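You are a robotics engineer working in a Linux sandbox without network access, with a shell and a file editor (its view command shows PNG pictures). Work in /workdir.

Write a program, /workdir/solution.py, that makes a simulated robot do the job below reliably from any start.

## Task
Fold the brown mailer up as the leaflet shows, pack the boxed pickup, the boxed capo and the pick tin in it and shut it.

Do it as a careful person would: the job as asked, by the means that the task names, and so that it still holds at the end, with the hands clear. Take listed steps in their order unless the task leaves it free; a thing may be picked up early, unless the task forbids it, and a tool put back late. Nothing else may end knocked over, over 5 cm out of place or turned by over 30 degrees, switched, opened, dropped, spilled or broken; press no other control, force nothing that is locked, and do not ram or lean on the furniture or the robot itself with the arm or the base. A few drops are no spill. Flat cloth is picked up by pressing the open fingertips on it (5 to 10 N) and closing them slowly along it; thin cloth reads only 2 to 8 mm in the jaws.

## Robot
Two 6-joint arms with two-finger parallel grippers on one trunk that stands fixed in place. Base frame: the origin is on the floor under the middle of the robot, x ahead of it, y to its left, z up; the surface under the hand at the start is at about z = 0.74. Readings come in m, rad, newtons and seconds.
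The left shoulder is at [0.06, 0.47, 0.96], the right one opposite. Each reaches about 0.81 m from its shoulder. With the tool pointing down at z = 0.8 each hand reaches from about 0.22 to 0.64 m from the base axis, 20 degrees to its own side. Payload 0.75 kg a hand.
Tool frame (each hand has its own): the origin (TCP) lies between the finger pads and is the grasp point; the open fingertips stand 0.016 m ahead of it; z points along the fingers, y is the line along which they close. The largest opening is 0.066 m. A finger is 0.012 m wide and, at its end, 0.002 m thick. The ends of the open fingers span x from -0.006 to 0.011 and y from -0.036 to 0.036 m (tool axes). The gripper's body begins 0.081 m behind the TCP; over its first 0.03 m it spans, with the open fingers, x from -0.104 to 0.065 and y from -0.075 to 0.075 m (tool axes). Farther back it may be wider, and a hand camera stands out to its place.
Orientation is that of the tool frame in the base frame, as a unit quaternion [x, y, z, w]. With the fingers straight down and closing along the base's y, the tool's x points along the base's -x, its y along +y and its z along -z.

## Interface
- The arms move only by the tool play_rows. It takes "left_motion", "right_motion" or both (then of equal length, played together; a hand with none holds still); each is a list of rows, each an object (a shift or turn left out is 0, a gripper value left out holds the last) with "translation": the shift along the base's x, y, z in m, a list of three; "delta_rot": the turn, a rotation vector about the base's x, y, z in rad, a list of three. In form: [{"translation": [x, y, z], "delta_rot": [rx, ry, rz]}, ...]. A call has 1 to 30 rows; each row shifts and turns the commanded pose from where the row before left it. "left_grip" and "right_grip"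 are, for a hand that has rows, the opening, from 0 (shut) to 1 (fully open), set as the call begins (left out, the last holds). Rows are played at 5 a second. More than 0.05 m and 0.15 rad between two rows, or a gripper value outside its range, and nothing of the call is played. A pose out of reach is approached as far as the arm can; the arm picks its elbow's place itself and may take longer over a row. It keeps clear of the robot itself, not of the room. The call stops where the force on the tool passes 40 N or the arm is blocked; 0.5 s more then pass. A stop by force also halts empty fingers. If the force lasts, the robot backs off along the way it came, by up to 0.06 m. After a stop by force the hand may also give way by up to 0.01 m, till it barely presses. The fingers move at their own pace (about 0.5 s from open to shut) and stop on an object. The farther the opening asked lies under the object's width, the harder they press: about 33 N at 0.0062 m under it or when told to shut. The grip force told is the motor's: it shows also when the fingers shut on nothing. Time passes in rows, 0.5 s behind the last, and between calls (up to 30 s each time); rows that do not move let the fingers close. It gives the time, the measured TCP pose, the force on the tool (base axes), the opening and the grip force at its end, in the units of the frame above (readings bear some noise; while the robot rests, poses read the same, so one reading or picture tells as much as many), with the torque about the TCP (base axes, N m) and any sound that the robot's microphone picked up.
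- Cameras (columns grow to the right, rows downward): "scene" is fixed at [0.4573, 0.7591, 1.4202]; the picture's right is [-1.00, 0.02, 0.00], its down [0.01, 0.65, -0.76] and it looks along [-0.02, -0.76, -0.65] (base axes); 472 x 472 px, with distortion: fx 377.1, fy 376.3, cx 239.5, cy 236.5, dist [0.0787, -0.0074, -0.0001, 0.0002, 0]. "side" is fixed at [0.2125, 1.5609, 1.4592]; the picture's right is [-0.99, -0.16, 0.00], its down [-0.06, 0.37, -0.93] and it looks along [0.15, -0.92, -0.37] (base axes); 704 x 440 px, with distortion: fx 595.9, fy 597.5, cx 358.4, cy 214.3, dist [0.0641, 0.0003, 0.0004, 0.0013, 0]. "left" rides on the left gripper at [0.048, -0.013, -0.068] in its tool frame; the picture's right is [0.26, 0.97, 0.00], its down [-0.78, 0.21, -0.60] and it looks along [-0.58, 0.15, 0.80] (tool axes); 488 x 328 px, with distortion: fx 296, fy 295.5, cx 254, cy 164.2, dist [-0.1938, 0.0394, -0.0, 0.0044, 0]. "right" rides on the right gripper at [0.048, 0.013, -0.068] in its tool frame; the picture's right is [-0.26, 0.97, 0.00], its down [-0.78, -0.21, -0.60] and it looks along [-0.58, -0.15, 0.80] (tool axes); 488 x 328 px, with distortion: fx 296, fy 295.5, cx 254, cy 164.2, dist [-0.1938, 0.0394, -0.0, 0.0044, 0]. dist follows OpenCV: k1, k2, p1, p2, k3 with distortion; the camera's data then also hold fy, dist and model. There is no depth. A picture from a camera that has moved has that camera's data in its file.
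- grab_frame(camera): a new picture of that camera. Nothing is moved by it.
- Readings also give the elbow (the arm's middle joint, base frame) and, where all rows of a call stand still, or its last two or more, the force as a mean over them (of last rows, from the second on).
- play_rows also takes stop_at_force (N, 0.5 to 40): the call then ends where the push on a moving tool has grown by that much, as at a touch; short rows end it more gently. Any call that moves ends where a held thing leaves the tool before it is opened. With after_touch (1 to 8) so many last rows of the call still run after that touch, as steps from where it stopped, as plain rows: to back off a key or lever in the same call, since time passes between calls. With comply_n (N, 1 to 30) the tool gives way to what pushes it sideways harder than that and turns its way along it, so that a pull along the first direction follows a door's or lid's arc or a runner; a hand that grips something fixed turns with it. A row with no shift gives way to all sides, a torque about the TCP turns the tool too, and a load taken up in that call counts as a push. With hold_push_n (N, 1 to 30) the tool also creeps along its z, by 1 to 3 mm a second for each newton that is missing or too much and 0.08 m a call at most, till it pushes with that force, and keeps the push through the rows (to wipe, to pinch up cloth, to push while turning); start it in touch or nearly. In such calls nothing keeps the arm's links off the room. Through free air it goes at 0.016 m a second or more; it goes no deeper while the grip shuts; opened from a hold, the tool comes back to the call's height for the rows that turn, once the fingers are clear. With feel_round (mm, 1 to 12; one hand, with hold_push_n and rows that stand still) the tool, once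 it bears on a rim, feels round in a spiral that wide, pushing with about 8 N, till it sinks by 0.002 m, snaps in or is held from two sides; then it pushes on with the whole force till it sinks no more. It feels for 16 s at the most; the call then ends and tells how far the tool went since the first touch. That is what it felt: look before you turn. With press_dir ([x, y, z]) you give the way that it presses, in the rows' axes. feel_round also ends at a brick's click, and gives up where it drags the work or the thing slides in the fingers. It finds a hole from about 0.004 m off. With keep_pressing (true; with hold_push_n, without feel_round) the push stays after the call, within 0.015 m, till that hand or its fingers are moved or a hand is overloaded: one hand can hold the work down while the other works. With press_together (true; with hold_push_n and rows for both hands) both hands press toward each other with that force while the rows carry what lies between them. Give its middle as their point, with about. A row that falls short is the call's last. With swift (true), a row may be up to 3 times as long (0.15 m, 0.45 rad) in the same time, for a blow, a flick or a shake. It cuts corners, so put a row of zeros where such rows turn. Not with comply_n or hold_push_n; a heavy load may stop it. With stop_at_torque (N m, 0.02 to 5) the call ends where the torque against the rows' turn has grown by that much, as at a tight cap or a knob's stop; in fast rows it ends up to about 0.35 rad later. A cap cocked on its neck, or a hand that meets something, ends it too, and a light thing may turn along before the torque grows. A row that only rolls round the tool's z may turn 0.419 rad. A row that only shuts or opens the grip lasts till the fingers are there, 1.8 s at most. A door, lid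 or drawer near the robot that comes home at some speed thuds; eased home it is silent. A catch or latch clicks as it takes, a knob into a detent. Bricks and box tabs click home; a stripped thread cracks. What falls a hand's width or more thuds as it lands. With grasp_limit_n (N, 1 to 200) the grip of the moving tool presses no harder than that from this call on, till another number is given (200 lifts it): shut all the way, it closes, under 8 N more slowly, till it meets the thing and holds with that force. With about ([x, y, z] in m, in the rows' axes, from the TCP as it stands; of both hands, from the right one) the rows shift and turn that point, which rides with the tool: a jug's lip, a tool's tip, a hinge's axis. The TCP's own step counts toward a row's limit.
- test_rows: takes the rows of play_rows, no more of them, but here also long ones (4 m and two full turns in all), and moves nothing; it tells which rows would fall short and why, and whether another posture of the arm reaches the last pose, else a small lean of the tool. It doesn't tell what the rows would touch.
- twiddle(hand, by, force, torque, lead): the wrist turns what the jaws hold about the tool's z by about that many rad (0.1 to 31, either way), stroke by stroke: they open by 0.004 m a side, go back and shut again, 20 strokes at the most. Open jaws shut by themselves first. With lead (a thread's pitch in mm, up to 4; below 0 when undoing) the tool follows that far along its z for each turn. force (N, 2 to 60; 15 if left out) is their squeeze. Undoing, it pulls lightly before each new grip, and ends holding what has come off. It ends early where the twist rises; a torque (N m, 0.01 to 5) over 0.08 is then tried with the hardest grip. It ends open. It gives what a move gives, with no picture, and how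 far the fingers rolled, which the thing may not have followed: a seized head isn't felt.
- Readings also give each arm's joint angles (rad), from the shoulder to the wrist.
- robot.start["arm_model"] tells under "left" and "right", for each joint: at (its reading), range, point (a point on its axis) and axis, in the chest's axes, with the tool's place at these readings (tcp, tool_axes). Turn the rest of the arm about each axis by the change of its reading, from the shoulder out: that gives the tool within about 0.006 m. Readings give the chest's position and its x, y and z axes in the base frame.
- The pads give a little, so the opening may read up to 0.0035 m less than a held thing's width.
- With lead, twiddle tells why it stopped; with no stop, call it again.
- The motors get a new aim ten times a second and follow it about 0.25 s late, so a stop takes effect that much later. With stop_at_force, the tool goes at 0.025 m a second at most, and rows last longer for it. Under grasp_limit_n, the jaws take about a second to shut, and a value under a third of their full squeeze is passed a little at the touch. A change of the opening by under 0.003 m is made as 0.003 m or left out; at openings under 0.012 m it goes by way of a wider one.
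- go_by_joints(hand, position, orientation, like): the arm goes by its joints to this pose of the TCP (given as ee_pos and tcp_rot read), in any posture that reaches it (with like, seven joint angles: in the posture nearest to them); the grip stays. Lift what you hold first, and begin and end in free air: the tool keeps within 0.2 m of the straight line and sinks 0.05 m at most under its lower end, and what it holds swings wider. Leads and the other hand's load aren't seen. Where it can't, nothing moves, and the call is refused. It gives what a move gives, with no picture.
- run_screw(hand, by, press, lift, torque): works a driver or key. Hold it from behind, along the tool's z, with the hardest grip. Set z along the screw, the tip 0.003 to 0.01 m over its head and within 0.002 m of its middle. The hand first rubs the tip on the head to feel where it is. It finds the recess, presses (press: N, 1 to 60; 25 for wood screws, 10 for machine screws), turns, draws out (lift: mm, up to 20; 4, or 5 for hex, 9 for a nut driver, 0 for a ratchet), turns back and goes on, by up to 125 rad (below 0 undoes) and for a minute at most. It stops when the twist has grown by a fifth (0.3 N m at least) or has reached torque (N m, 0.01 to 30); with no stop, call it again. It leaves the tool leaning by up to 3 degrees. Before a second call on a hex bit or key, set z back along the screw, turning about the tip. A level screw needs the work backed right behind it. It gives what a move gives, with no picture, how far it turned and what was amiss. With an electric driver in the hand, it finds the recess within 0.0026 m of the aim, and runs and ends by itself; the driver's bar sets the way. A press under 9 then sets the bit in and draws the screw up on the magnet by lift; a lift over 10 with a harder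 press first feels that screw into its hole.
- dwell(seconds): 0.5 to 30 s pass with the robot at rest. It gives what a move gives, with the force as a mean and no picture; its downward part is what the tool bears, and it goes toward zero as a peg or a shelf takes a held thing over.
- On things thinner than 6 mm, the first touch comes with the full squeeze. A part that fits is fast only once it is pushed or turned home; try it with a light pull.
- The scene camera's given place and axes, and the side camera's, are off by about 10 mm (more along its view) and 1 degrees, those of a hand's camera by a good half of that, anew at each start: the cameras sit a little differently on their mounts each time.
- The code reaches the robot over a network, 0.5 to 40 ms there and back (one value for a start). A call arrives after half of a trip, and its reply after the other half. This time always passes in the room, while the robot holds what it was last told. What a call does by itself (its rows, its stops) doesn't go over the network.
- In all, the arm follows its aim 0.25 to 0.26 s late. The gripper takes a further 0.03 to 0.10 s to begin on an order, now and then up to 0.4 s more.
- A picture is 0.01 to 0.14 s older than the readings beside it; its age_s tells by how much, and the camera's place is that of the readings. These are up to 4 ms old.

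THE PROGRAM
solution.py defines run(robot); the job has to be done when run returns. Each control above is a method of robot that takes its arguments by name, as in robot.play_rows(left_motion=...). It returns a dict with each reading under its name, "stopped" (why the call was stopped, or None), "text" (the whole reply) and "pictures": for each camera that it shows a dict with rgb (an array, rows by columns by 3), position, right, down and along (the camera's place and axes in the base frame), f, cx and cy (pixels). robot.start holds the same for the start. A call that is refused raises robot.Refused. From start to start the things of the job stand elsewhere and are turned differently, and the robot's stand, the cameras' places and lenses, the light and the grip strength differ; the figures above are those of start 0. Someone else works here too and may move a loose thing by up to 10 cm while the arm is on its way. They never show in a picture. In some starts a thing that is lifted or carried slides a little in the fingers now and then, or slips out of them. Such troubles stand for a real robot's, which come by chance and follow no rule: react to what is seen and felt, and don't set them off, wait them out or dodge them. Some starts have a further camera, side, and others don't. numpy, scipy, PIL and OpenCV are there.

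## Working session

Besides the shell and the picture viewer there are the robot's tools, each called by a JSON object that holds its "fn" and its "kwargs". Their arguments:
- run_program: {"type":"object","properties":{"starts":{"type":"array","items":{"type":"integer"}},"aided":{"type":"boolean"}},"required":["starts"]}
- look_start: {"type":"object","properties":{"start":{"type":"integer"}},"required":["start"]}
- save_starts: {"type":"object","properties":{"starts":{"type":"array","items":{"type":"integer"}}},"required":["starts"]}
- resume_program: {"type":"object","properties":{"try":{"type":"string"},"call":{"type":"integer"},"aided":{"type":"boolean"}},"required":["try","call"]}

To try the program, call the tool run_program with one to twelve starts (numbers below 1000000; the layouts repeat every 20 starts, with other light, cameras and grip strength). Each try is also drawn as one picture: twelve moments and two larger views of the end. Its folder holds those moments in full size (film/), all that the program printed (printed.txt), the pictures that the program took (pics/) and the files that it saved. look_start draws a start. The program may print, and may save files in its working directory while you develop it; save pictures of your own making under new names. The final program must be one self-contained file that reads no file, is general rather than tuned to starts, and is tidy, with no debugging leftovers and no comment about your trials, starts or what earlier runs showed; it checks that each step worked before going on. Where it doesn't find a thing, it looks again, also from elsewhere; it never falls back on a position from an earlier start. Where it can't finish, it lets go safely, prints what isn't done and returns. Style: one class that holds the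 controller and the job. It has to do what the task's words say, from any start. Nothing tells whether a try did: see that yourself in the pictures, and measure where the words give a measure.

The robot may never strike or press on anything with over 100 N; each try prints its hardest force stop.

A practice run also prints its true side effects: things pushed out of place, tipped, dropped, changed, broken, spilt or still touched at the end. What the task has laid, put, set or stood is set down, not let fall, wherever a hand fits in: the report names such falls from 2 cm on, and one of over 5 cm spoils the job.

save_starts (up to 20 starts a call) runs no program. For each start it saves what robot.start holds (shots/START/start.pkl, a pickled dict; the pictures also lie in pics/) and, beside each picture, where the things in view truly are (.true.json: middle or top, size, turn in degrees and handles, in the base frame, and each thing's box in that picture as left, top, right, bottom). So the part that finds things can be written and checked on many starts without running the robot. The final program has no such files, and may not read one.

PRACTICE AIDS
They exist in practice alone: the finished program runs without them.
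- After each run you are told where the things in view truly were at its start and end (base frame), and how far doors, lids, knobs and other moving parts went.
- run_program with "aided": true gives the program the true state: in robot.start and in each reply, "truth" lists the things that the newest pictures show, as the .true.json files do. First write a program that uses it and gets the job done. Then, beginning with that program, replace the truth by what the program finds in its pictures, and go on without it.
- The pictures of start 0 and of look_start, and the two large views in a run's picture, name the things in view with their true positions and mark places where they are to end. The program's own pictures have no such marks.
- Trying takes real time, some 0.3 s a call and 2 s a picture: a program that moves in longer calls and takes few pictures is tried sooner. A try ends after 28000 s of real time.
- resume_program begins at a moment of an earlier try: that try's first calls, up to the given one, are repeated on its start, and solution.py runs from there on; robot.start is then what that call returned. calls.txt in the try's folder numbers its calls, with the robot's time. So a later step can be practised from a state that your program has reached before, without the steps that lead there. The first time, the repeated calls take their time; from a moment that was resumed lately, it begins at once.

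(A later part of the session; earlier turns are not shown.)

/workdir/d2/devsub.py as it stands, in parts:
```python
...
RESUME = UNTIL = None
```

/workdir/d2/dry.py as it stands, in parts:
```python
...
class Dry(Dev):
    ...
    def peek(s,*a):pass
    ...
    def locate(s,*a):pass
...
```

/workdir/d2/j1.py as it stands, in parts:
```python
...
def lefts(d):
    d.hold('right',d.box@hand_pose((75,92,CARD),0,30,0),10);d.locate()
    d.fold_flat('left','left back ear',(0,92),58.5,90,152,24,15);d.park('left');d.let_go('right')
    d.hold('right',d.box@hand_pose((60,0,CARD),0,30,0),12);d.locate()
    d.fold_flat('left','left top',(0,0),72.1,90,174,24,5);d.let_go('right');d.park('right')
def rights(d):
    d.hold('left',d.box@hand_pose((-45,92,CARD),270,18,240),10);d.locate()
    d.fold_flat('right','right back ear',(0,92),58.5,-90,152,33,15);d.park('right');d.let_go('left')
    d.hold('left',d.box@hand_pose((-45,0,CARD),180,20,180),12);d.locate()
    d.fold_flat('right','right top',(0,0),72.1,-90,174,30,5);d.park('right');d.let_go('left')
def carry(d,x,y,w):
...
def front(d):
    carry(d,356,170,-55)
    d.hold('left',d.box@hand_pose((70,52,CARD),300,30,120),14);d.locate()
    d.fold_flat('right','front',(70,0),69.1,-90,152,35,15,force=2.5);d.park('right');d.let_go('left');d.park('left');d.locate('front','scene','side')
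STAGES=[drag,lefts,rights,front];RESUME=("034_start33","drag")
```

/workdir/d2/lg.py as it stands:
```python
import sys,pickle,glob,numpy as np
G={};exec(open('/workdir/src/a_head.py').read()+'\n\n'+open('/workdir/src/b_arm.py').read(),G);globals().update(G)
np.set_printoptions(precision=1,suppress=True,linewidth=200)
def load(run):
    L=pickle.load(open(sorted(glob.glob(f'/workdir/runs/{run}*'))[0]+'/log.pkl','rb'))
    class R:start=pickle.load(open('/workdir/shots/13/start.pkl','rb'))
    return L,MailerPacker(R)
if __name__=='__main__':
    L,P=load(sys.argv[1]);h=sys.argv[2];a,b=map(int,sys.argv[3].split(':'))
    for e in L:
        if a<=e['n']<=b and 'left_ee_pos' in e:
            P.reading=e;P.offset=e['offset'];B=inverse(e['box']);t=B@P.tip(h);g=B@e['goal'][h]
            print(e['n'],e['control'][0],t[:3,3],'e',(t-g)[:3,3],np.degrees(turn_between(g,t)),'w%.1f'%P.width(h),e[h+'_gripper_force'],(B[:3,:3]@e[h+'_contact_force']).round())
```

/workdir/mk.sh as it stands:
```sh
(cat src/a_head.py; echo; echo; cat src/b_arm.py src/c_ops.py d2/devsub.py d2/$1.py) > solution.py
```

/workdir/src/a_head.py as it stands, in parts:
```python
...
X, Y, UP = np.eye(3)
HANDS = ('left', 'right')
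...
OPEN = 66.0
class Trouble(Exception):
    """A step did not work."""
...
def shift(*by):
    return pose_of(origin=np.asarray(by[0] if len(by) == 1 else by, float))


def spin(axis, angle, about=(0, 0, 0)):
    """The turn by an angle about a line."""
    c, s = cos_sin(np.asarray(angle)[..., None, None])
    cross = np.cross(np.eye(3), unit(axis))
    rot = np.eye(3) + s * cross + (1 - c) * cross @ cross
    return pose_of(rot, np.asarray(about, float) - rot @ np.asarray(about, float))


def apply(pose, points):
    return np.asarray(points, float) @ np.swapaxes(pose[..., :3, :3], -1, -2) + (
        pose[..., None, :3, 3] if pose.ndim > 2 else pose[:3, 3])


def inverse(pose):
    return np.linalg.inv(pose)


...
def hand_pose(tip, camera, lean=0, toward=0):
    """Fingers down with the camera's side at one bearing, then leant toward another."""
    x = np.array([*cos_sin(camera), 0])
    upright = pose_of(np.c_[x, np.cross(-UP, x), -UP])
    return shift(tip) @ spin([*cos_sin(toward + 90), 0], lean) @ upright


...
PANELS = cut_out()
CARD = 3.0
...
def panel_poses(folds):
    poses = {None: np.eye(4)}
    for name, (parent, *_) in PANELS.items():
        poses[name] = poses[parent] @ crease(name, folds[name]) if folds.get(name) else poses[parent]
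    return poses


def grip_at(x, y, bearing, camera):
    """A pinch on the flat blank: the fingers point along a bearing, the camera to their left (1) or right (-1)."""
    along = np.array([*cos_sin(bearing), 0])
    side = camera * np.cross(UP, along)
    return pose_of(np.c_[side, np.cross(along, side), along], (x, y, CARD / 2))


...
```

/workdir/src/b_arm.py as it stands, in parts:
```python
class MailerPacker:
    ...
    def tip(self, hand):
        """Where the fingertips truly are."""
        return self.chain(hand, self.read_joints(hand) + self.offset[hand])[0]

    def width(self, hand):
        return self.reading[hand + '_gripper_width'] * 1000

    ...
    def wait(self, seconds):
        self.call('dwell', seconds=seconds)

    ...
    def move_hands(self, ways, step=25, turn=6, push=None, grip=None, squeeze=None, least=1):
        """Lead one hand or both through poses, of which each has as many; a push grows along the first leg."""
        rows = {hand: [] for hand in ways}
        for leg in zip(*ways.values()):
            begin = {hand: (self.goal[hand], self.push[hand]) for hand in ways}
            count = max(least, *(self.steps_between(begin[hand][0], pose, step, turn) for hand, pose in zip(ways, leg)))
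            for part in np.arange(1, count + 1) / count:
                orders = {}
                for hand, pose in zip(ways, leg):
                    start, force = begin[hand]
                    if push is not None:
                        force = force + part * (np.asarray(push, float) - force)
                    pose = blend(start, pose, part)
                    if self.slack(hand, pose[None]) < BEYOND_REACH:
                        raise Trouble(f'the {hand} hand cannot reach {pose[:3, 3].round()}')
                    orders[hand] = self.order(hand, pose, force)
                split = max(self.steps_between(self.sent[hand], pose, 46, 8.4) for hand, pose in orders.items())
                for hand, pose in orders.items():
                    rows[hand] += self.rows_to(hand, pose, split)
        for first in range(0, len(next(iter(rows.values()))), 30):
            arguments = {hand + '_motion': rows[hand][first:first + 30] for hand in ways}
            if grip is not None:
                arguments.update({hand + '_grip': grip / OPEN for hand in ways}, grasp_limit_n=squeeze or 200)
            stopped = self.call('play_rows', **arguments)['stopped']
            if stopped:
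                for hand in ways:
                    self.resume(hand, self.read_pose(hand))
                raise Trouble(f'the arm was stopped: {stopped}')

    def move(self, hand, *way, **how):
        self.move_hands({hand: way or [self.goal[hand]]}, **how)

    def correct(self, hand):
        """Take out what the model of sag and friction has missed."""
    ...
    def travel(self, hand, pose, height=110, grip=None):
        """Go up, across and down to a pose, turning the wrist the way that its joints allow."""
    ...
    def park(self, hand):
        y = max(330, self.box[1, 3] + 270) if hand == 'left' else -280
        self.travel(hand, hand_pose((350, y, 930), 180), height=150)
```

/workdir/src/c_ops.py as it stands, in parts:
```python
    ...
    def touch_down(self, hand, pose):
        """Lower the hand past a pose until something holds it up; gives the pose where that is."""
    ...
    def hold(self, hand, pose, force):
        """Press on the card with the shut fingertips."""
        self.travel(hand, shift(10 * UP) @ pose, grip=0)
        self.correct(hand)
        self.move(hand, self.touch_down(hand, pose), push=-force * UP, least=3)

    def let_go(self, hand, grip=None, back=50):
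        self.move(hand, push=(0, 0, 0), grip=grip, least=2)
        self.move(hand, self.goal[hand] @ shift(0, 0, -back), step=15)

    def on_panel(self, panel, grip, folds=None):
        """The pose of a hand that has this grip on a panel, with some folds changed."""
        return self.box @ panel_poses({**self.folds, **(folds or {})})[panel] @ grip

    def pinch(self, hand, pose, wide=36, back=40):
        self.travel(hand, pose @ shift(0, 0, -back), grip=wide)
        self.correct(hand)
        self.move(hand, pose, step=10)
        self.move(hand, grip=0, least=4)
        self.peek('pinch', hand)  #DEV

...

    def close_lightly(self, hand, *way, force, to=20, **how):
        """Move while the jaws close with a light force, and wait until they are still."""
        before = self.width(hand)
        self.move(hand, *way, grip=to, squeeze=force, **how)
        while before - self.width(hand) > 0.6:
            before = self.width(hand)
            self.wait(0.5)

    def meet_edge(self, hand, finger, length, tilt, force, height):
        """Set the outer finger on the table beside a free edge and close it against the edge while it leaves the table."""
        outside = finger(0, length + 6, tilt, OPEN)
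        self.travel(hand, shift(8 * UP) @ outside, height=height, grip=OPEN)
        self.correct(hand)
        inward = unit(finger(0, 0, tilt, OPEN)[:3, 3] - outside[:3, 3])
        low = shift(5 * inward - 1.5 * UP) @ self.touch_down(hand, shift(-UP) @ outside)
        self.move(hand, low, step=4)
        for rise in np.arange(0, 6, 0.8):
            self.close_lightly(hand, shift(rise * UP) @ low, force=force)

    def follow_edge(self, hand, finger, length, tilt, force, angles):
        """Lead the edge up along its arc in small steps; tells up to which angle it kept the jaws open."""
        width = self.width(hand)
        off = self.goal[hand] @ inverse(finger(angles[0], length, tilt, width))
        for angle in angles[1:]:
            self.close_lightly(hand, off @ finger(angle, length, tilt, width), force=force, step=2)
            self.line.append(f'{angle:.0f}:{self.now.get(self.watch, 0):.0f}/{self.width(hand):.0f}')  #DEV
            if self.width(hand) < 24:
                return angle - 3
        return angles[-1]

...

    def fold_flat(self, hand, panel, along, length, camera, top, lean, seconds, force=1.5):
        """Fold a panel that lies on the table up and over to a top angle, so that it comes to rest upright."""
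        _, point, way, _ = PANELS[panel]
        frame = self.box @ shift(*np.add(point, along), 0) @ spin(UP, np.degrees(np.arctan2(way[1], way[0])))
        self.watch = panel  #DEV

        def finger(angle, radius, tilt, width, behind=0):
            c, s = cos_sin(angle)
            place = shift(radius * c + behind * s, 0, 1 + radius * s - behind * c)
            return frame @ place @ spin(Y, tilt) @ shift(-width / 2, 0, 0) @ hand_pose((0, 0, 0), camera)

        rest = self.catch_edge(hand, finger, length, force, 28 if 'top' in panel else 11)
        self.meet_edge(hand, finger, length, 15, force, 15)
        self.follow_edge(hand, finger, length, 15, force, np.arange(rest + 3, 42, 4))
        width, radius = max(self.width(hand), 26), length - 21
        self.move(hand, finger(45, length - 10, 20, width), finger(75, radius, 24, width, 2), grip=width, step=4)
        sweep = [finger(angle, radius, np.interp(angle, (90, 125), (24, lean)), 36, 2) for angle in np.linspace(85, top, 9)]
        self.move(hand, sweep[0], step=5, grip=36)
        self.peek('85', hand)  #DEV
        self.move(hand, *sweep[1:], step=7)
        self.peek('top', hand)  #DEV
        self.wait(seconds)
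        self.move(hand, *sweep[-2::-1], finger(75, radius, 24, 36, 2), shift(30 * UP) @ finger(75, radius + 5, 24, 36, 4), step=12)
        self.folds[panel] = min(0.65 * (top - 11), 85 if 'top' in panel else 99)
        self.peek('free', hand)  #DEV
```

```bash
cd /workdir
cat > d2/tt.py <<'E'
import sys;sys.path.insert(0,'/workdir/d2')
from lg import *
SHORT = {'front wall': 'front', 'back wall': 'back', 'lid': 'lid', 'tuck flap': 'tuck'}
for _s in HANDS:
    SHORT.update({f'{_s} {a}': f'{_s} {b}' for a, b in (('front ear', 'front ear'), ('back ear', 'back ear'), ('lid wing', 'wing'),('outer wall', 'outer'), ('wall top', 'top'), ('inner wall', 'inner'))})
L,P=load(sys.argv[1]);h=sys.argv[2];a,b=map(int,sys.argv[3].split(':'));pan=sys.argv[4];sg=int(sys.argv[5]);f={}
for e in L:
    for t in e.get('truth',[]):
        if t['name'][13:] in SHORT:f[SHORT[t['name'][13:]]]=t['now']
    if 'left_ee_pos' in e and a<=e['n']<=b:
        P.reading=e;P.offset=e['offset'];w=P.width(h);B=inverse(e['box'])
        t=inverse(e['box']@panel_poses(f)[pan])@P.tip(h)
        print(e['n'],'a%.1f'%f[pan],apply(t,(0,sg*w/2,0)),'w%.1f N%.1f'%(w,e[h+'_gripper_force']),'e',(B@P.tip(h)-B@e['goal'][h])[:3,3])
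E
python3 d2/tt.py 039 left 33:50 'left back ear' 1;python3 d2/tt.py 039 left 174:182 'left back ear' 1
```

```text
33 a0.0 [-164.9   91.6   -0.1] w62.8 N3.3 e [-7.   0.8  1. ]
34 a0.0 [-165.    91.6   -0.1] w63.0 N3.2 e [-7.   0.8  1. ]
35 a0.2 [-156.8   92.6    0.7] w58.2 N0.7 e [-1.1  0.8  1.2]
36 a0.3 [-156.7   93.1    0.7] w58.2 N1.1 e [-1.1  1.3  1.3]
37 a0.6 [-156.3   94.2    0.8] w54.6 N1.3 e [-2.5  2.4  0.6]
38 a0.7 [-156.3   94.3    0.8] w54.6 N1.4 e [-2.5  2.5  0.7]
39 a0.8 [-156.3   94.4    0.8] w54.6 N1.3 e [-2.5  2.6 -0. ]
40 a0.9 [-156.3   94.4    0.8] w54.6 N1.7 e [-2.5  2.6 -0.7]
41 a1.2 [-155.9   95.2    0.8] w51.2 N1.5 e [-3.7  3.3 -1.4]
42 a1.3 [-155.9   95.2    0.9] w51.2 N2.1 e [-3.7  3.3 -1.2]
43 a2.2 [-155.6   95.5    0.9] w51.2 N2.6 e [-3.5  3.7 -1. ]
44 a3.0 [-155.7   95.5    0.9] w51.2 N2.0 e [-3.5  3.7 -1.1]
45 a5.3 [-155.6   95.5    1. ] w51.0 N1.7 e [-3.5  3.6 -1.4]
46 a7.5 [-155.8   95.2    0.8] w50.8 N1.4 e [-4.   3.4 -1.9]
47 a9.9 [-155.7   95.3    0.9] w50.8 N0.6 e [-3.9  3.5 -2. ]
48 a-0.0 [-153.5   94.6   13.5] w50.4 N0.1 e [-3.2  2.8 -1.5]
49 a-0.0 [-142.4   93.1   17.4] w34.4 N0.0 e [-0.6  1.1 -1. ]
50 a-0.0 [-134.9   93.4   19. ] w19.6 N0.1 e [-0.4  1.5 -0.3]
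174 a5.6 [-153.9   95.1    0.9] w45.6 N1.8 e [-4.5  3.3 -1.9]
175 a7.6 [-154.    95.     1.2] w45.4 N1.9 e [-4.8  3.2 -2.3]
176 a10.1 [-154.1   95.2    1.2] w45.4 N1.8 e [-4.9  3.4 -2.4]
177 a12.1 [-153.9   95.1    1.3] w45.2 N1.6 e [-5.   3.4 -3. ]
178 a14.5 [-154.3   95.2    1.5] w45.2 N1.5 e [-5.5  3.5 -2.9]
179 a17.6 [-154.3   94.9    1.9] w45.2 N1.0 e [-5.3  3.2 -2.2]
180 a20.0 [-154.3   94.9    2. ] w45.2 N1.4 e [-5.2  3.2 -2.4]
181 a3.8 [-138.8   93.5   23.8] w31.8 N0.1 e [0.7 1.6 0.3]
182 a3.8 [-132.    94.1   25.3] w19.8 N0.0 e [1.7 2.1 0.7]
```

```bash
cd /workdir
python3 - <<'E'
p='/workdir/src/c_ops.py';s=open(p).read()
s=s.replace("seconds, force=1.5):","seconds, force=3):").replace("outside = finger(0, length + 6, tilt, OPEN)","outside = finger(0, length + 5, tilt, OPEN)").replace("low = shift(5 * inward - 1.5 * UP)","low = shift(9 * inward - 1.5 * UP)")
s=s.replace("""{self.now.get(self.watch, 0):.0f}/{self.width(hand):.0f}')""","""{self.now.get(self.watch, 0):.0f}/{self.width(hand):.0f}/{self.reading[hand + "_gripper_force"]:.0f}')""")
open(p,'w').write(s)
E
sed -i 's/force=2.5/force=3.5/; s/174,24,5)/174,24,5,2.5)/; s/174,30,5)/174,30,5,2.5)/; s/),10);d.locate/),13);d.locate/; s/),12);d.locate/),13);d.locate/' d2/j1.py; sh mk.sh j1; python3 d2/dry.py
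```

```text
rights:10 fold_flat r slack -0.13 (31, 'rail', 'rail') 
front:16 carry l   f+:LI=0 f-:LI=0
calls 340
```

{"fn": "resume_program", "kwargs": {"try": "034_start33", "call": 21, "aided": true}}

```text
start 33: the program ran to its end; ended at 95 s after 58 calls; force stops 0; side effects: order box left back ear is still touched; picture: runs/040_start33/film.png
truly, at the start (base frame, m): brown mailer middle [0.318, 0.037, 0.741], turned -68.0 degrees; boxed pickup middle [0.357, -0.29, 0.76], turned -87.0 degrees; brown mailer inside top [0.321, 0.038, 0.743], turned -68.0 degrees; boxed capo middle [0.511, -0.283, 0.758], turned -87.0 degrees; pick tin middle [0.434, -0.286, 0.757], turned -87.0 degrees; brown mailer back wall middle [0.407, 0.073, 0.741], turned to -0.0 degrees (shut 90.0, open 0.0); brown mailer front wall middle [0.229, 0.001, 0.741], turned to 0.0 degrees (shut 90.0, open 0.0); brown mailer right outer wall middle [0.369, -0.091, 0.741], turned to 0.0 degrees (shut 90.0, open 0.0); brown mailer right back ear middle [0.453, -0.046, 0.741], turned to 0.0 degrees (shut 90.0, open 0.0); brown mailer left back ear middle [0.358, 0.19, 0.741], turned to 0.0 degrees (shut 90.0, open 0.0); brown mailer left outer wall middle [0.266, 0.165, 0.741], turned to 0.0 degrees (shut 90.0, open 0.0); brown mailer lid middle [0.495, 0.108, 0.741], turned to -0.0 degrees (shut 90.0, open 0.0); brown mailer right wall top middle [0.383, -0.126, 0.741], turned to 0.0 degrees (shut 90.0, open 0.0); brown mailer right front ear middle [0.277, -0.117, 0.741], turned to -0.0 degrees (shut 90.0, open 0.0); red goods board middle [0.432, -0.287, 0.744], turned -87.0 degrees; brown mailer left front ear middle [0.182, 0.12, 0.741], turned to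 -0.0 degrees (shut 90.0, open 0.0)
truly, at the end (base frame, m): brown mailer middle [0.293, 0.17, 0.742], turned -88.0 degrees; boxed pickup middle [0.357, -0.29, 0.76], turned -87.0 degrees; brown mailer inside top [0.297, 0.17, 0.743], turned -88.0 degrees; boxed capo middle [0.511, -0.283, 0.758], turned -87.0 degrees; pick tin middle [0.434, -0.286, 0.757], turned -87.0 degrees; brown mailer left back ear middle [0.384, 0.295, 0.757], turned to 34.7 degrees (shut 90.0, open 0.0); brown mailer right back ear middle [0.391, 0.045, 0.742], turned to 0.0 degrees (shut 90.0, open 0.0); brown mailer back wall middle [0.389, 0.172, 0.741], turned to -0.0 degrees (shut 90.0, open 0.0); brown mailer left lid wing middle [0.48, 0.292, 0.742], turned to 0.0 degrees (shut 90.0, open 0.0); brown mailer left outer wall middle [0.289, 0.308, 0.742], turned to 0.0 degrees (shut 90.0, open 0.0); brown mailer right lid wing middle [0.487, 0.057, 0.742], turned to 0.1 degrees (shut 90.0, open 0.0); brown mailer left wall top middle [0.288, 0.345, 0.742], turned to -0.0 degrees (shut 90.0, open 0.0); brown mailer right outer wall middle [0.296, 0.032, 0.742], turned to 0.0 degrees (shut 90.0, open 0.0); brown mailer lid middle [0.483, 0.175, 0.742], turned to 0.0 degrees (shut 90.0, open 0.0); brown mailer left inner wall middle [0.287, 0.383, 0.742], turned to 0.0 degrees (shut 90.0, open 0.0); brown mailer right wall top middle [0.297, -0.006, 0.742], turned to -0.0 degrees (shut 90.0, open 0.0)
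truly, parts that move: brown mailer back wall turns from 90 (shut) to 0 (open) degrees: -0 at the start, -0 to -0 on the way, -0 at the end; brown mailer front wall turns from 90 (shut) to 0 (open) degrees: 0 at the start, 0 to 0 on the way, 0 at the end; brown mailer right outer wall turns from 90 (shut) to 0 (open) degrees: 0 at the start, 0 to 0 on the way, 0 at the end; brown mailer right back ear turns from 90 (shut) to 0 (open) degrees: 0 at the start, 0 to 0 on the way, 0 at the end; brown mailer left back ear turns from 90 (shut) to 0 (open) degrees: 0 at the start, 0 to 34.7 on the way, 34.7 at the end; brown mailer left outer wall turns from 90 (shut) to 0 (open) degrees: 0 at the start, 0 to 0 on the way, 0 at the end; brown mailer lid turns from 90 (shut) to 0 (open) degrees: -0 at the start, -0 to -0 on the way, 0 at the end; brown mailer right wall top turns from 90 (shut) to 0 (open) degrees: 0 at the start, 0 to 0 on the way, -0 at the end
27 at: box[ 1. -0.  0.] 
    6:5/54/2 13:12/50/2 20:20/50/2 28:28/50/3 30:32/47/3
57 caught: box[ 2. -0.  0.] LBE=32 w46.8 e[-10.   3.  -1.]
TROUBLE 75 the arm was stopped: stopped in row 1 (left hand): the held thing left the tool; the commanded pose is now the measured one ['lefts', 'fold_flat', 'meet_edge', 'close_lightly', 'move', 'move_hands']
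79 end: box[2. 1. 0.] LBE=35 w22.6 e[0. 0. 0.] w0.0 e[4. 0. 0.]
```

```bash
cd /workdir
python3 - <<'E'
p='/workdir/src/c_ops.py';s=open(p).read()
a=s.index("    def close_lightly")
s=s[:a]+'''    def close_lightly(self, hand, pose, force):
        """Make a small move while the jaws close with a light force, and wait until they are still."""
        before = self.width(hand)
        self.move(hand, pose, step=2, grip=20, squeeze=force)
        while before - self.width(hand) > 0.6:
            before = self.width(hand)
            self.wait(0.5)

    def catch_edge(self, hand, finger, length, force, spring):
        """Bend a flat panel past its springy range by the friction of one fingertip, which the jaws keep on its edge."""
        tilt = 7
        for attempt in range(5):
            outside = finger(0, length + 5, tilt, OPEN)
            self.travel(hand, shift(9 * UP) @ outside, height=15 if attempt else 90, grip=OPEN)
            self.correct(hand)
            self.box = shift(UP * (self.touch_down(hand, outside) - outside)[2, 3]) @ self.box
            low = finger(0, length - 3, tilt, OPEN)
            for rise in np.arange(-1.5, 4.5, 0.8):
                self.close_lightly(hand, shift(rise * UP) @ low, force)
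            width = self.width(hand)
            off = self.goal[hand] @ inverse(finger(3, length, tilt, width))
            for angle in np.arange(5.5, spring + 24, 2.5):
                self.close_lightly(hand, off @ finger(angle, length, tilt + max(0, angle - 20) / 3, width), force)
                self.line.append(f'{angle:.0f}:{self.now.get(self.watch, 0):.0f}/{self.width(hand):.0f}/{self.reading[hand + "_gripper_force"]:.0f}')  #DEV
                if self.width(hand) < 24:
                    break
            self.move(hand, grip=OPEN, least=2)
            self.move(hand, finger(angle, length + 10, 15, OPEN), finger(10, length + 10, 15, OPEN), step=10)
            self.peek('caught', hand)  #DEV
            if angle > spring + 14:
                return
        raise Trouble('the edge did not come up')

    def fold_flat(self, hand, panel, along, length, camera, top, lean, seconds, force=3):
        """Fold a panel that lies on the table up and over to a top angle, so that it comes to rest upright."""
        _, point, way, _ = PANELS[panel]
        frame = shift(*np.add(point, along), 0) @ spin(UP, np.degrees(np.arctan2(way[1], way[0])))
        self.watch = panel  #DEV

        def finger(angle, radius, tilt, width=36):
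            place = spin(Y, -angle) @ shift(radius, 0, 0) @ spin(Y, angle + tilt)
            return self.box @ frame @ place @ shift(-width / 2, 0, 0) @ hand_pose((0, 0, 0), camera)

        self.catch_edge(hand, finger, length, force, 28 if 'top' in panel else 11)
        self.move(hand, finger(5, length + 20, 24), grip=36, step=8)
        self.move(hand, finger(1.5, length + 5, 24), step=4)
        self.correct(hand)
        self.move(hand, *(finger(angle, length - short, 24) for angle, short in ((2, 4), (12, 8), (30, 13), (55, 19))), step=2.5)
        self.peek('55', hand)  #DEV
        sweep = [finger(angle, length - 21, np.interp(angle, (90, 125), (24, lean))) for angle in np.linspace(72, top - 4, 10)]
        self.move(hand, *sweep, step=7)
        self.peek('top', hand)  #DEV
        self.wait(seconds)
        self.move(hand, *sweep[::-1], shift(30 * UP) @ finger(70, length - 15, 24), step=12)
        self.folds[panel] = min(0.65 * (top - 11), 85 if 'top' in panel else 99)
        self.peek('free', hand)  #DEV
'''
open(p,'w').write(s)
p='/workdir/src/b_arm.py';s=open(p).read()
s=s.replace('''                raise Trouble(f'the arm was stopped: {stopped}')''','''                if squeeze and 'left the tool' in stopped:
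                    return
                raise Trouble(f'the arm was stopped: {stopped}')''')
open(p,'w').write(s)
E
sh mk.sh j1; python3 d2/dry.py
```

```text
rights:10 fold_flat r slack 0.00 (31, 'rail', 'rail') 
front:16 carry l   f+:LI=0 f-:LI=0
front:18 fold_flat r slack -0.07 (34, 'cam', 'f+') 
calls 245
```

```bash
cd /workdir; sed -i 's/carry(d,356,170,-55)/carry(d,356,150,-55)/' d2/j1.py; sh mk.sh j1
```

```text
(no output)
```

{"fn": "resume_program", "kwargs": {"try": "034_start33", "call": 21, "aided": true}}

```text
start 33: the program ran to its end; ended at 320 s after 216 calls; force stops 1, the hardest at 44 N; side effects: order box is still touched; order box right inner is still touched; picture: runs/041_start33/film.png
truly, at the start (base frame, m): brown mailer middle [0.318, 0.037, 0.741], turned -68.0 degrees; boxed pickup middle [0.357, -0.29, 0.76], turned -87.0 degrees; brown mailer inside top [0.321, 0.038, 0.743], turned -68.0 degrees; boxed capo middle [0.511, -0.283, 0.758], turned -87.0 degrees; pick tin middle [0.434, -0.286, 0.757], turned -87.0 degrees; brown mailer back wall middle [0.407, 0.073, 0.741], turned to -0.0 degrees (shut 90.0, open 0.0); brown mailer front wall middle [0.229, 0.001, 0.741], turned to 0.0 degrees (shut 90.0, open 0.0); brown mailer right outer wall middle [0.369, -0.091, 0.741], turned to 0.0 degrees (shut 90.0, open 0.0); brown mailer right back ear middle [0.453, -0.046, 0.741], turned to 0.0 degrees (shut 90.0, open 0.0); brown mailer left back ear middle [0.358, 0.19, 0.741], turned to 0.0 degrees (shut 90.0, open 0.0); brown mailer left outer wall middle [0.266, 0.165, 0.741], turned to 0.0 degrees (shut 90.0, open 0.0); brown mailer lid middle [0.495, 0.108, 0.741], turned to -0.0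 degrees (shut 90.0, open 0.0); brown mailer right wall top middle [0.383, -0.126, 0.741], turned to 0.0 degrees (shut 90.0, open 0.0); brown mailer right front ear middle [0.277, -0.117, 0.741], turned to -0.0 degrees (shut 90.0, open 0.0); red goods board middle [0.432, -0.287, 0.744], turned -87.0 degrees; brown mailer left front ear middle [0.182, 0.12, 0.741], turned to -0.0 degrees (shut 90.0, open 0.0)
truly, at the end (base frame, m): brown mailer middle [0.313, 0.16, 0.741], turned -80.0 degrees; boxed pickup middle [0.357, -0.29, 0.76], turned -87.0 degrees; brown mailer inside top [0.317, 0.161, 0.743], turned -80.0 degrees; boxed capo middle [0.511, -0.283, 0.758], turned -87.0 degrees; pick tin middle [0.434, -0.286, 0.757], turned -87.0 degrees; brown mailer right wall top middle [0.344, -0.009, 0.765], turned to 19.3 degrees (shut 90.0, open 0.0); brown mailer right outer wall middle [0.337, 0.026, 0.752], turned to 18.3 degrees (shut 90.0, open 0.0); brown mailer right inner wall middle [0.347, -0.03, 0.796], turned to 18.4 degrees (shut 90.0, open 0.0); brown mailer left outer wall middle [0.289, 0.295, 0.752], turned to 17.1 degrees (shut 90.0, open 0.0); brown mailer right back ear middle [0.424, 0.078, 0.769], turned to 88.7 degrees (shut 90.0, open 0.0); brown mailer front wall middle [0.219, 0.143, 0.742], turned to 0.1 degrees (shut 90.0, open 0.0); brown mailer back wall middle [0.408, 0.177, 0.742], turned to 0.0 degrees (shut 90.0, open 0.0); brown mailer left back ear middle [0.389, 0.274, 0.769], turned to 91.9 degrees (shut 90.0, open 0.0); brown mailer right front ear middle [0.243, 0.018, 0.742], turned to 0.1 degrees (shut 90.0, open 0.0); brown mailer left front ear middle [0.198, 0.269, 0.742], turned to 0.1 degrees (shut 90.0, open 0.0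); brown mailer left wall top middle [0.283, 0.33, 0.764], turned to 17.0 degrees (shut 90.0, open 0.0)
truly, parts that move: brown mailer back wall turns from 90 (shut) to 0 (open) degrees: -0 at the start, -0 to -0 on the way, 0 at the end; brown mailer front wall turns from 90 (shut) to 0 (open) degrees: 0 at the start, 0 to 0.1 on the way, 0.1 at the end; brown mailer right outer wall turns from 90 (shut) to 0 (open) degrees: 0 at the start, 0 to 18.3 on the way, 18.3 at the end; brown mailer right back ear turns from 90 (shut) to 0 (open) degrees: 0 at the start, 0 to 148.8 on the way, 88.7 at the end; brown mailer left back ear turns from 90 (shut) to 0 (open) degrees: 0 at the start, 0 to 154.7 on the way, 91.9 at the end; brown mailer left outer wall turns from 90 (shut) to 0 (open) degrees: 0 at the start, 0 to 23.9 on the way, 17.1 at the end; brown mailer lid turns from 90 (shut) to 0 (open) degrees: -0 at the start, -0 to -0 on the way, -0 at the end; brown mailer right wall top turns from 90 (shut) to 0 (open) degrees: 0 at the start, -0.1 to 22.4 on the way, 19.3 at the end
27 at: box[ 2. -0.  0.] 
    6:4/57/2 13:11/54/2 20:20/50/2 28:8/21/0
60 caught: box[1. 1. 0.] LBE=8 w65.6 e[-1. -0. -1.]
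65 55: box[1. 1. 0.] LBE=54 w35.8 e[-3.  0. -2.]
67 top: box[1. 1. 0.] LBE=152 w35.6 e[-1.  1. -0.]
70 free: box[1. 1. 0.] LBE=93 w35.6 e[ 2. -1. -2.]
80 at: box[2. 1. 0.] 
    6:-0/58/4 13:4/58/4 20:10/58/4 28:13/58/2 36:16/58/4 43:16/58/3 50:15/58/3
116 caught: box[ 4. -1.  0.] LI=13 LT=3 w65.6 e[-1.  0. -1.]
121 55: box[ 4. -1.  0.] LO=10 LI=28 LT=13 w35.8 e[-1.  2. -1.]
123 top: box[19.  5.  0.] LO=16 LT=30 w38.2 e[-23.  11.  -3.]
126 free: box[19.  4.  0.] LO=24 LI=14 LT=18 w35.6 e[ 1.  1. -1.]
CHECK lefts 131 t=180 [293. 169. -88.] LBE=92 LO=24 LI=15 LT=18
137 at: box[21.  8.  0.] LO=18
    6:6/42/3 13:14/39/3 20:24/39/3 28:29/39/3 33:37/36/2
172 caught: box[-2.  1.  3.] RBE=14 w66.0 e[ 0. -1. -5.]
177 55: box[-2.  1.  3.] RBE=49 w36.2 e[ 3.  3. -3.]
179 top: box[-2.  1.  3.] RBE=147 w36.0 e[ 1.  1. -0.]
182 free: box[-2.  1.  3.] RBE=89 w36.0 e[ 0. -0.  1.]
192 at: box[1. 3. 3.] 
    6:-0/64/2 13:2/64/2 20:5/64/3 28:9/64/3 36:13/64/3 43:20/64/3 50:22/64/2
227 caught: box[-2.  1. -0.] RT=7 RI=9 w66.0 e[-1.  0. -2.]
232 55: box[-2.  1. -0.] RO=11 RT=19 RI=22 w36.2 e[ 2.  2. -2.]
TROUBLE 233 the arm was stopped: stopped in row 21 (left hand): the force on the tool passed its limit at 44 N (the readings are from after the stop); the commanded pose is now the measured one ['rights', 'fold_flat', 'move', 'move_hands']
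237 end: box[-12.   9.   5.] RO=18 RI=18 w0.4 e[-8.  2.  0.] w36.0 e[0. 0. 0.]
```

```bash
cd /workdir
python3 - <<'E'
p='/workdir/src/c_ops.py';s=open(p).read()
a=s.index("        self.catch_edge(hand, finger, length, force, 28")
s=s[:a]+'''        self.catch_edge(hand, finger, length, force, 28 if 'top' in panel else 11)
        tilt = 8 if 'top' in panel else 24
        self.move(hand, finger(5, length + 20, tilt), grip=36, step=8)
        self.move(hand, finger(1.5, length + 5, tilt), step=4)
        self.correct(hand)
        self.move(hand, *(finger(angle, length, tilt) @ shift(0, 0, np.interp(angle, (8, 25, 66), (7, 13, 21)))
                          for angle in np.linspace(8, 90 - tilt, 8)), step=2.5)
        self.peek('up', hand)  #DEV
        sweep = [finger(angle, length - 21, np.interp(angle, (90, 125), (tilt, lean))) for angle in np.linspace(95 - tilt, top - 4, 10)]
        self.move(hand, *sweep, step=7)
        self.peek('top', hand)  #DEV
        self.wait(seconds)
        self.move(hand, *sweep[::-1], shift(30 * UP) @ finger(70, length - 15, 24), step=12)
        self.folds[panel] = min(0.65 * (top - 11), 85 if 'top' in panel else 99)
        self.peek('free', hand)  #DEV
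'''
open(p,'w').write(s)
E
cat > d2/j1.py <<'E'
def drag(d):
    d.drag(np.array([295,190,-95]));d.park('left');d.locate()
def ears(d):
    d.hold('right',d.box@hand_pose((75,92,CARD),0,30,0),13);d.locate()
    d.fold_flat('left','left back ear',(0,92),58.5,90,152,24,15);d.let_go('right');d.park('right')
    d.hold('left',d.box@hand_pose((-45,92,CARD),270,18,240),13);d.locate()
    d.fold_flat('right','right back ear',(0,92),58.5,-90,156,33,15);d.park('right');d.let_go('left')
def rhook(d):
    d.hold('left',d.box@hand_pose((-45,0,CARD),180,20,180),13);d.locate()
    d.fold_flat('right','right top',(0,0),72.1,-90,174,25,5,2);d.park('right');d.let_go('left');d.park('left')
def lhook(d):
    d.hold('right',d.box@hand_pose((60,0,CARD),0,30,0),13);d.locate()
    d.fold_flat('left','left top',(0,0),72.1,90,174,20,5,2);d.let_go('right');d.park('right')
def carry(d,x,y,w):
    d.pinch('left',d.on_panel('left inner',grip_at(-222,0,0,1)));d.carry('left',np.array([x,y,w]));d.let_go('left',30);d.locate()
def front(d):
    carry(d,356,150,-55)
    d.hold('left',d.box@hand_pose((70,52,CARD),300,30,120),15);d.locate()
    d.fold_flat('right','front',(70,0),69.1,-90,152,35,15,force=3.5);d.park('right');d.let_go('left');d.park('left');d.locate('front','scene','side')
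STAGES=[drag,ears,rhook,lhook,front];RESUME=("034_start33","drag")
E
sh mk.sh j1; python3 d2/dry.py
```

```text
ears:7 fold_flat r slack 0.00 (29, 'rail', 'rail') 
lhook:13 let_go r   cam:RI=7
front:17 carry l   f+:LI=0 f-:LI=0
front:19 fold_flat r slack -0.07 (34, 'cam', 'f+') 
calls 251
```

{"fn": "resume_program", "kwargs": {"try": "034_start33", "call": 21, "aided": true}}

```text
start 33: the program ran to its end; ended at 420 s after 275 calls; force stops 0; side effects: order box is still touched; picture: runs/042_start33/film.png
truly, at the start (base frame, m): brown mailer middle [0.318, 0.037, 0.741], turned -68.0 degrees; boxed pickup middle [0.357, -0.29, 0.76], turned -87.0 degrees; brown mailer inside top [0.321, 0.038, 0.743], turned -68.0 degrees; boxed capo middle [0.511, -0.283, 0.758], turned -87.0 degrees; pick tin middle [0.434, -0.286, 0.757], turned -87.0 degrees; brown mailer back wall middle [0.407, 0.073, 0.741], turned to -0.0 degrees (shut 90.0, open 0.0); brown mailer front wall middle [0.229, 0.001, 0.741], turned to 0.0 degrees (shut 90.0, open 0.0); brown mailer right outer wall middle [0.369, -0.091, 0.741], turned to 0.0 degrees (shut 90.0, open 0.0); brown mailer right back ear middle [0.453, -0.046, 0.741], turned to 0.0 degrees (shut 90.0, open 0.0); brown mailer left back ear middle [0.358, 0.19, 0.741], turned to 0.0 degrees (shut 90.0, open 0.0); brown mailer left outer wall middle [0.266, 0.165, 0.741], turned to 0.0 degrees (shut 90.0, open 0.0); brown mailer lid middle [0.495, 0.108, 0.741], turned to -0.0 degrees (shut 90.0, open 0.0); brown mailer right wall top middle [0.383, -0.126, 0.741], turned to 0.0 degrees (shut 90.0, open 0.0); brown mailer right front ear middle [0.277, -0.117, 0.741], turned to -0.0 degrees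 (shut 90.0, open 0.0); red goods board middle [0.432, -0.287, 0.744], turned -87.0 degrees; brown mailer left front ear middle [0.182, 0.12, 0.741], turned to -0.0 degrees (shut 90.0, open 0.0)
truly, at the end (base frame, m): brown mailer middle [0.292, 0.127, 0.742], turned -83.0 degrees; boxed pickup middle [0.357, -0.29, 0.76], turned -87.0 degrees; brown mailer inside top [0.296, 0.128, 0.743], turned -83.0 degrees; boxed capo middle [0.511, -0.283, 0.758], turned -87.0 degrees; pick tin middle [0.434, -0.286, 0.757], turned -87.0 degrees; brown mailer right back ear middle [0.399, 0.041, 0.769], turned to 92.0 degrees (shut 90.0, open 0.0); brown mailer back wall middle [0.387, 0.139, 0.741], turned to 0.0 degrees (shut 90.0, open 0.0); brown mailer right outer wall middle [0.31, -0.01, 0.742], turned to 0.0 degrees (shut 90.0, open 0.0); brown mailer right front ear middle [0.214, -0.012, 0.742], turned to 0.0 degrees (shut 90.0, open 0.0); brown mailer right inner wall middle [0.313, -0.036, 0.781], turned to 12.2 degrees (shut 90.0, open 0.0); brown mailer right wall top middle [0.314, -0.044, 0.745], turned to 90.7 degrees (shut 90.0, open 0.0); brown mailer front wall middle [0.197, 0.115, 0.742], turned to 0.0 degrees (shut 90.0, open 0.0); brown mailer right lid wing middle [0.496, 0.035, 0.742], turned to 0.1 degrees (shut 90.0, open 0.0); brown mailer lid middle [0.481, 0.151, 0.741], turned to -0.0 degrees (shut 90.0, open 0.0); brown mailer left back ear middle [0.373, 0.238, 0.769], turned to 90.2 degrees (shut 90.0, open 0.0); brown mailer left outer wall middle [0.274, 0.264, 0.742], turned to 0.7 degrees (shut 90.0, open 0.0)
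truly, parts that move: brown mailer back wall turns from 90 (shut) to 0 (open) degrees: -0 at the start, -0 to -0 on the way, 0 at the end; brown mailer front wall turns from 90 (shut) to 0 (open) degrees: 0 at the start, 0 to 0 on the way, 0 at the end; brown mailer right outer wall turns from 90 (shut) to 0 (open) degrees: 0 at the start, 0 to 11.9 on the way, 0 at the end; brown mailer right back ear turns from 90 (shut) to 0 (open) degrees: 0 at the start, 0 to 154.2 on the way, 92 at the end; brown mailer left back ear turns from 90 (shut) to 0 (open) degrees: 0 at the start, 0 to 151.5 on the way, 90.2 at the end; brown mailer left outer wall turns from 90 (shut) to 0 (open) degrees: 0 at the start, 0 to 11.9 on the way, 0.7 at the end; brown mailer lid turns from 90 (shut) to 0 (open) degrees: -0 at the start, -0 to -0 on the way, -0 at the end; brown mailer right wall top turns from 90 (shut) to 0 (open) degrees: 0 at the start, 0 to 154.6 on the way, 90.7 at the end
27 at: box[ 1. -1.  0.] 
    6:4/54/2 13:12/48/2 20:20/48/3 26:5/20/0
56 caught: box[ 2. -0.  0.] LBE=5 w65.6 e[-1. -0. -1.]
60 up: box[ 2. -0.  0.] LBE=61 w35.8 e[-3. -2. -1.]
62 top: box[ 2. -0.  0.] LBE=150 w35.6 e[-2.  0. -0.]
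65 free: box[ 2. -0.  0.] LBE=91 w35.6 e[-2. -2. -2.]
75 at: box[-0. -3.  0.] 
    6:9/49/2 13:22/43/2 20:18/39/2 28:29/39/4 33:36/39/2
109 caught: box[-2.  1.  2.] RBE=13 w66.0 e[ 1. -1. -5.]
114 up: box[-2.  1.  2.] RBE=57 w36.2 e[ 3.  4. -3.]
116 top: box[-2.  1.  2.] RBE=152 w36.0 e[1. 3. 0.]
119 free: box[-2.  1.  2.] RBE=92 w36.0 e[-2. -1. -1.]
CHECK ears 124 t=188 [288. 172. -88.] RBE=92 LBE=90
130 at: box[0. 2. 2.] 
    6:-0/62/2 13:2/63/2 20:5/63/3 28:9/63/3 36:14/63/3 43:22/63/3 50:25/63/2
165 caught: box[-3.  0.  1.] RT=8 RI=8 w65.6 e[ 0.  1. -2.]
171 up: box[-3.  0.  1.] RO=12 RT=36 RI=27 w35.8 e[ 4.  3. -2.]
173 top: box[-3.  0.  1.] RO=-0 RT=155 RI=23 w35.6 e[1. 3. 0.]
176 free: box[-3.  0.  1.] RT=91 RI=12 w35.6 e[-0.  0. -2.]
CHECK rhook 183 t=271 [290. 172. -86.] RBE=92 LBE=90 RT=91 RI=12
189 at: box[33. -3.  2.] 
    6:0/63/2 13:3/62/2 20:6/63/2 28:11/63/3 33:-0/19/0
220 caught: box[ 2. -1.  1.]  w66.0 e[-2. -1. -1.]
    6:0/61/2 13:3/61/4 20:6/61/2 28:10/61/3 36:16/61/3 43:21/61/1 46:29/21/0
257 caught: box[ 3. -1.  1.] LI=5 LT=10 w66.0 e[-4. -1.  0.]
263 up: box[ 3. -1.  1.] LO=12 LI=19 LT=43 w36.2 e[-4. -0. -1.]
265 top: box[ 3. -1.  1.] LO=-0 LI=23 LT=155 w36.0 e[-3. -0. -1.]
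268 free: box[ 3. -1.  1.] LI=11 LT=91 w36.0 e[-1. -1.  1.]
CHECK lhook 273 t=385 [289. 139. -84.] RBE=92 LBE=90 RT=91 LI=11 LT=91 RI=12
280 pinch: box[ 3. -1.  1.]  w0.0 e[-1. -1. -1.]
284 at: box[-19. -65. -28.] 
290 at: box[ 1. -0.  0.] 
TROUBLE 292 the arm was stopped: stopped in row 2 (right hand): the arm was blocked (arm near the robot's body); the commanded pose is now the measured one ['front', 'fold_flat', 'catch_edge', 'travel', 'move', 'move_hands']
296 end: box[ 0. -0.  0.]  w0.0 e[1. 1. 0.] w65.0 e[0. 0. 0.]
```

```bash
cd /workdir; ls; ls runs | tail -5; cat mk.sh; wc -l src/* d2/*.py
```

```text
d2
dev
mk.sh
pics
runs
shots
solution.py
src
start0
tmp
038_start33
039_start33
040_start33
041_start33
042_start33
(cat src/a_head.py; echo; echo; cat src/b_arm.py src/c_ops.py d2/devsub.py d2/$1.py) > solution.py
  146 src/a_head.py
  202 src/b_arm.py
  127 src/c_ops.py
   10 d2/ang.py
   65 d2/devsub.py
   73 d2/dry.py
   20 d2/j1.py
   30 d2/j2.py
   13 d2/lg.py
   62 d2/opt.py
   20 d2/sheet.py
   13 d2/tt.py
  781 total
```

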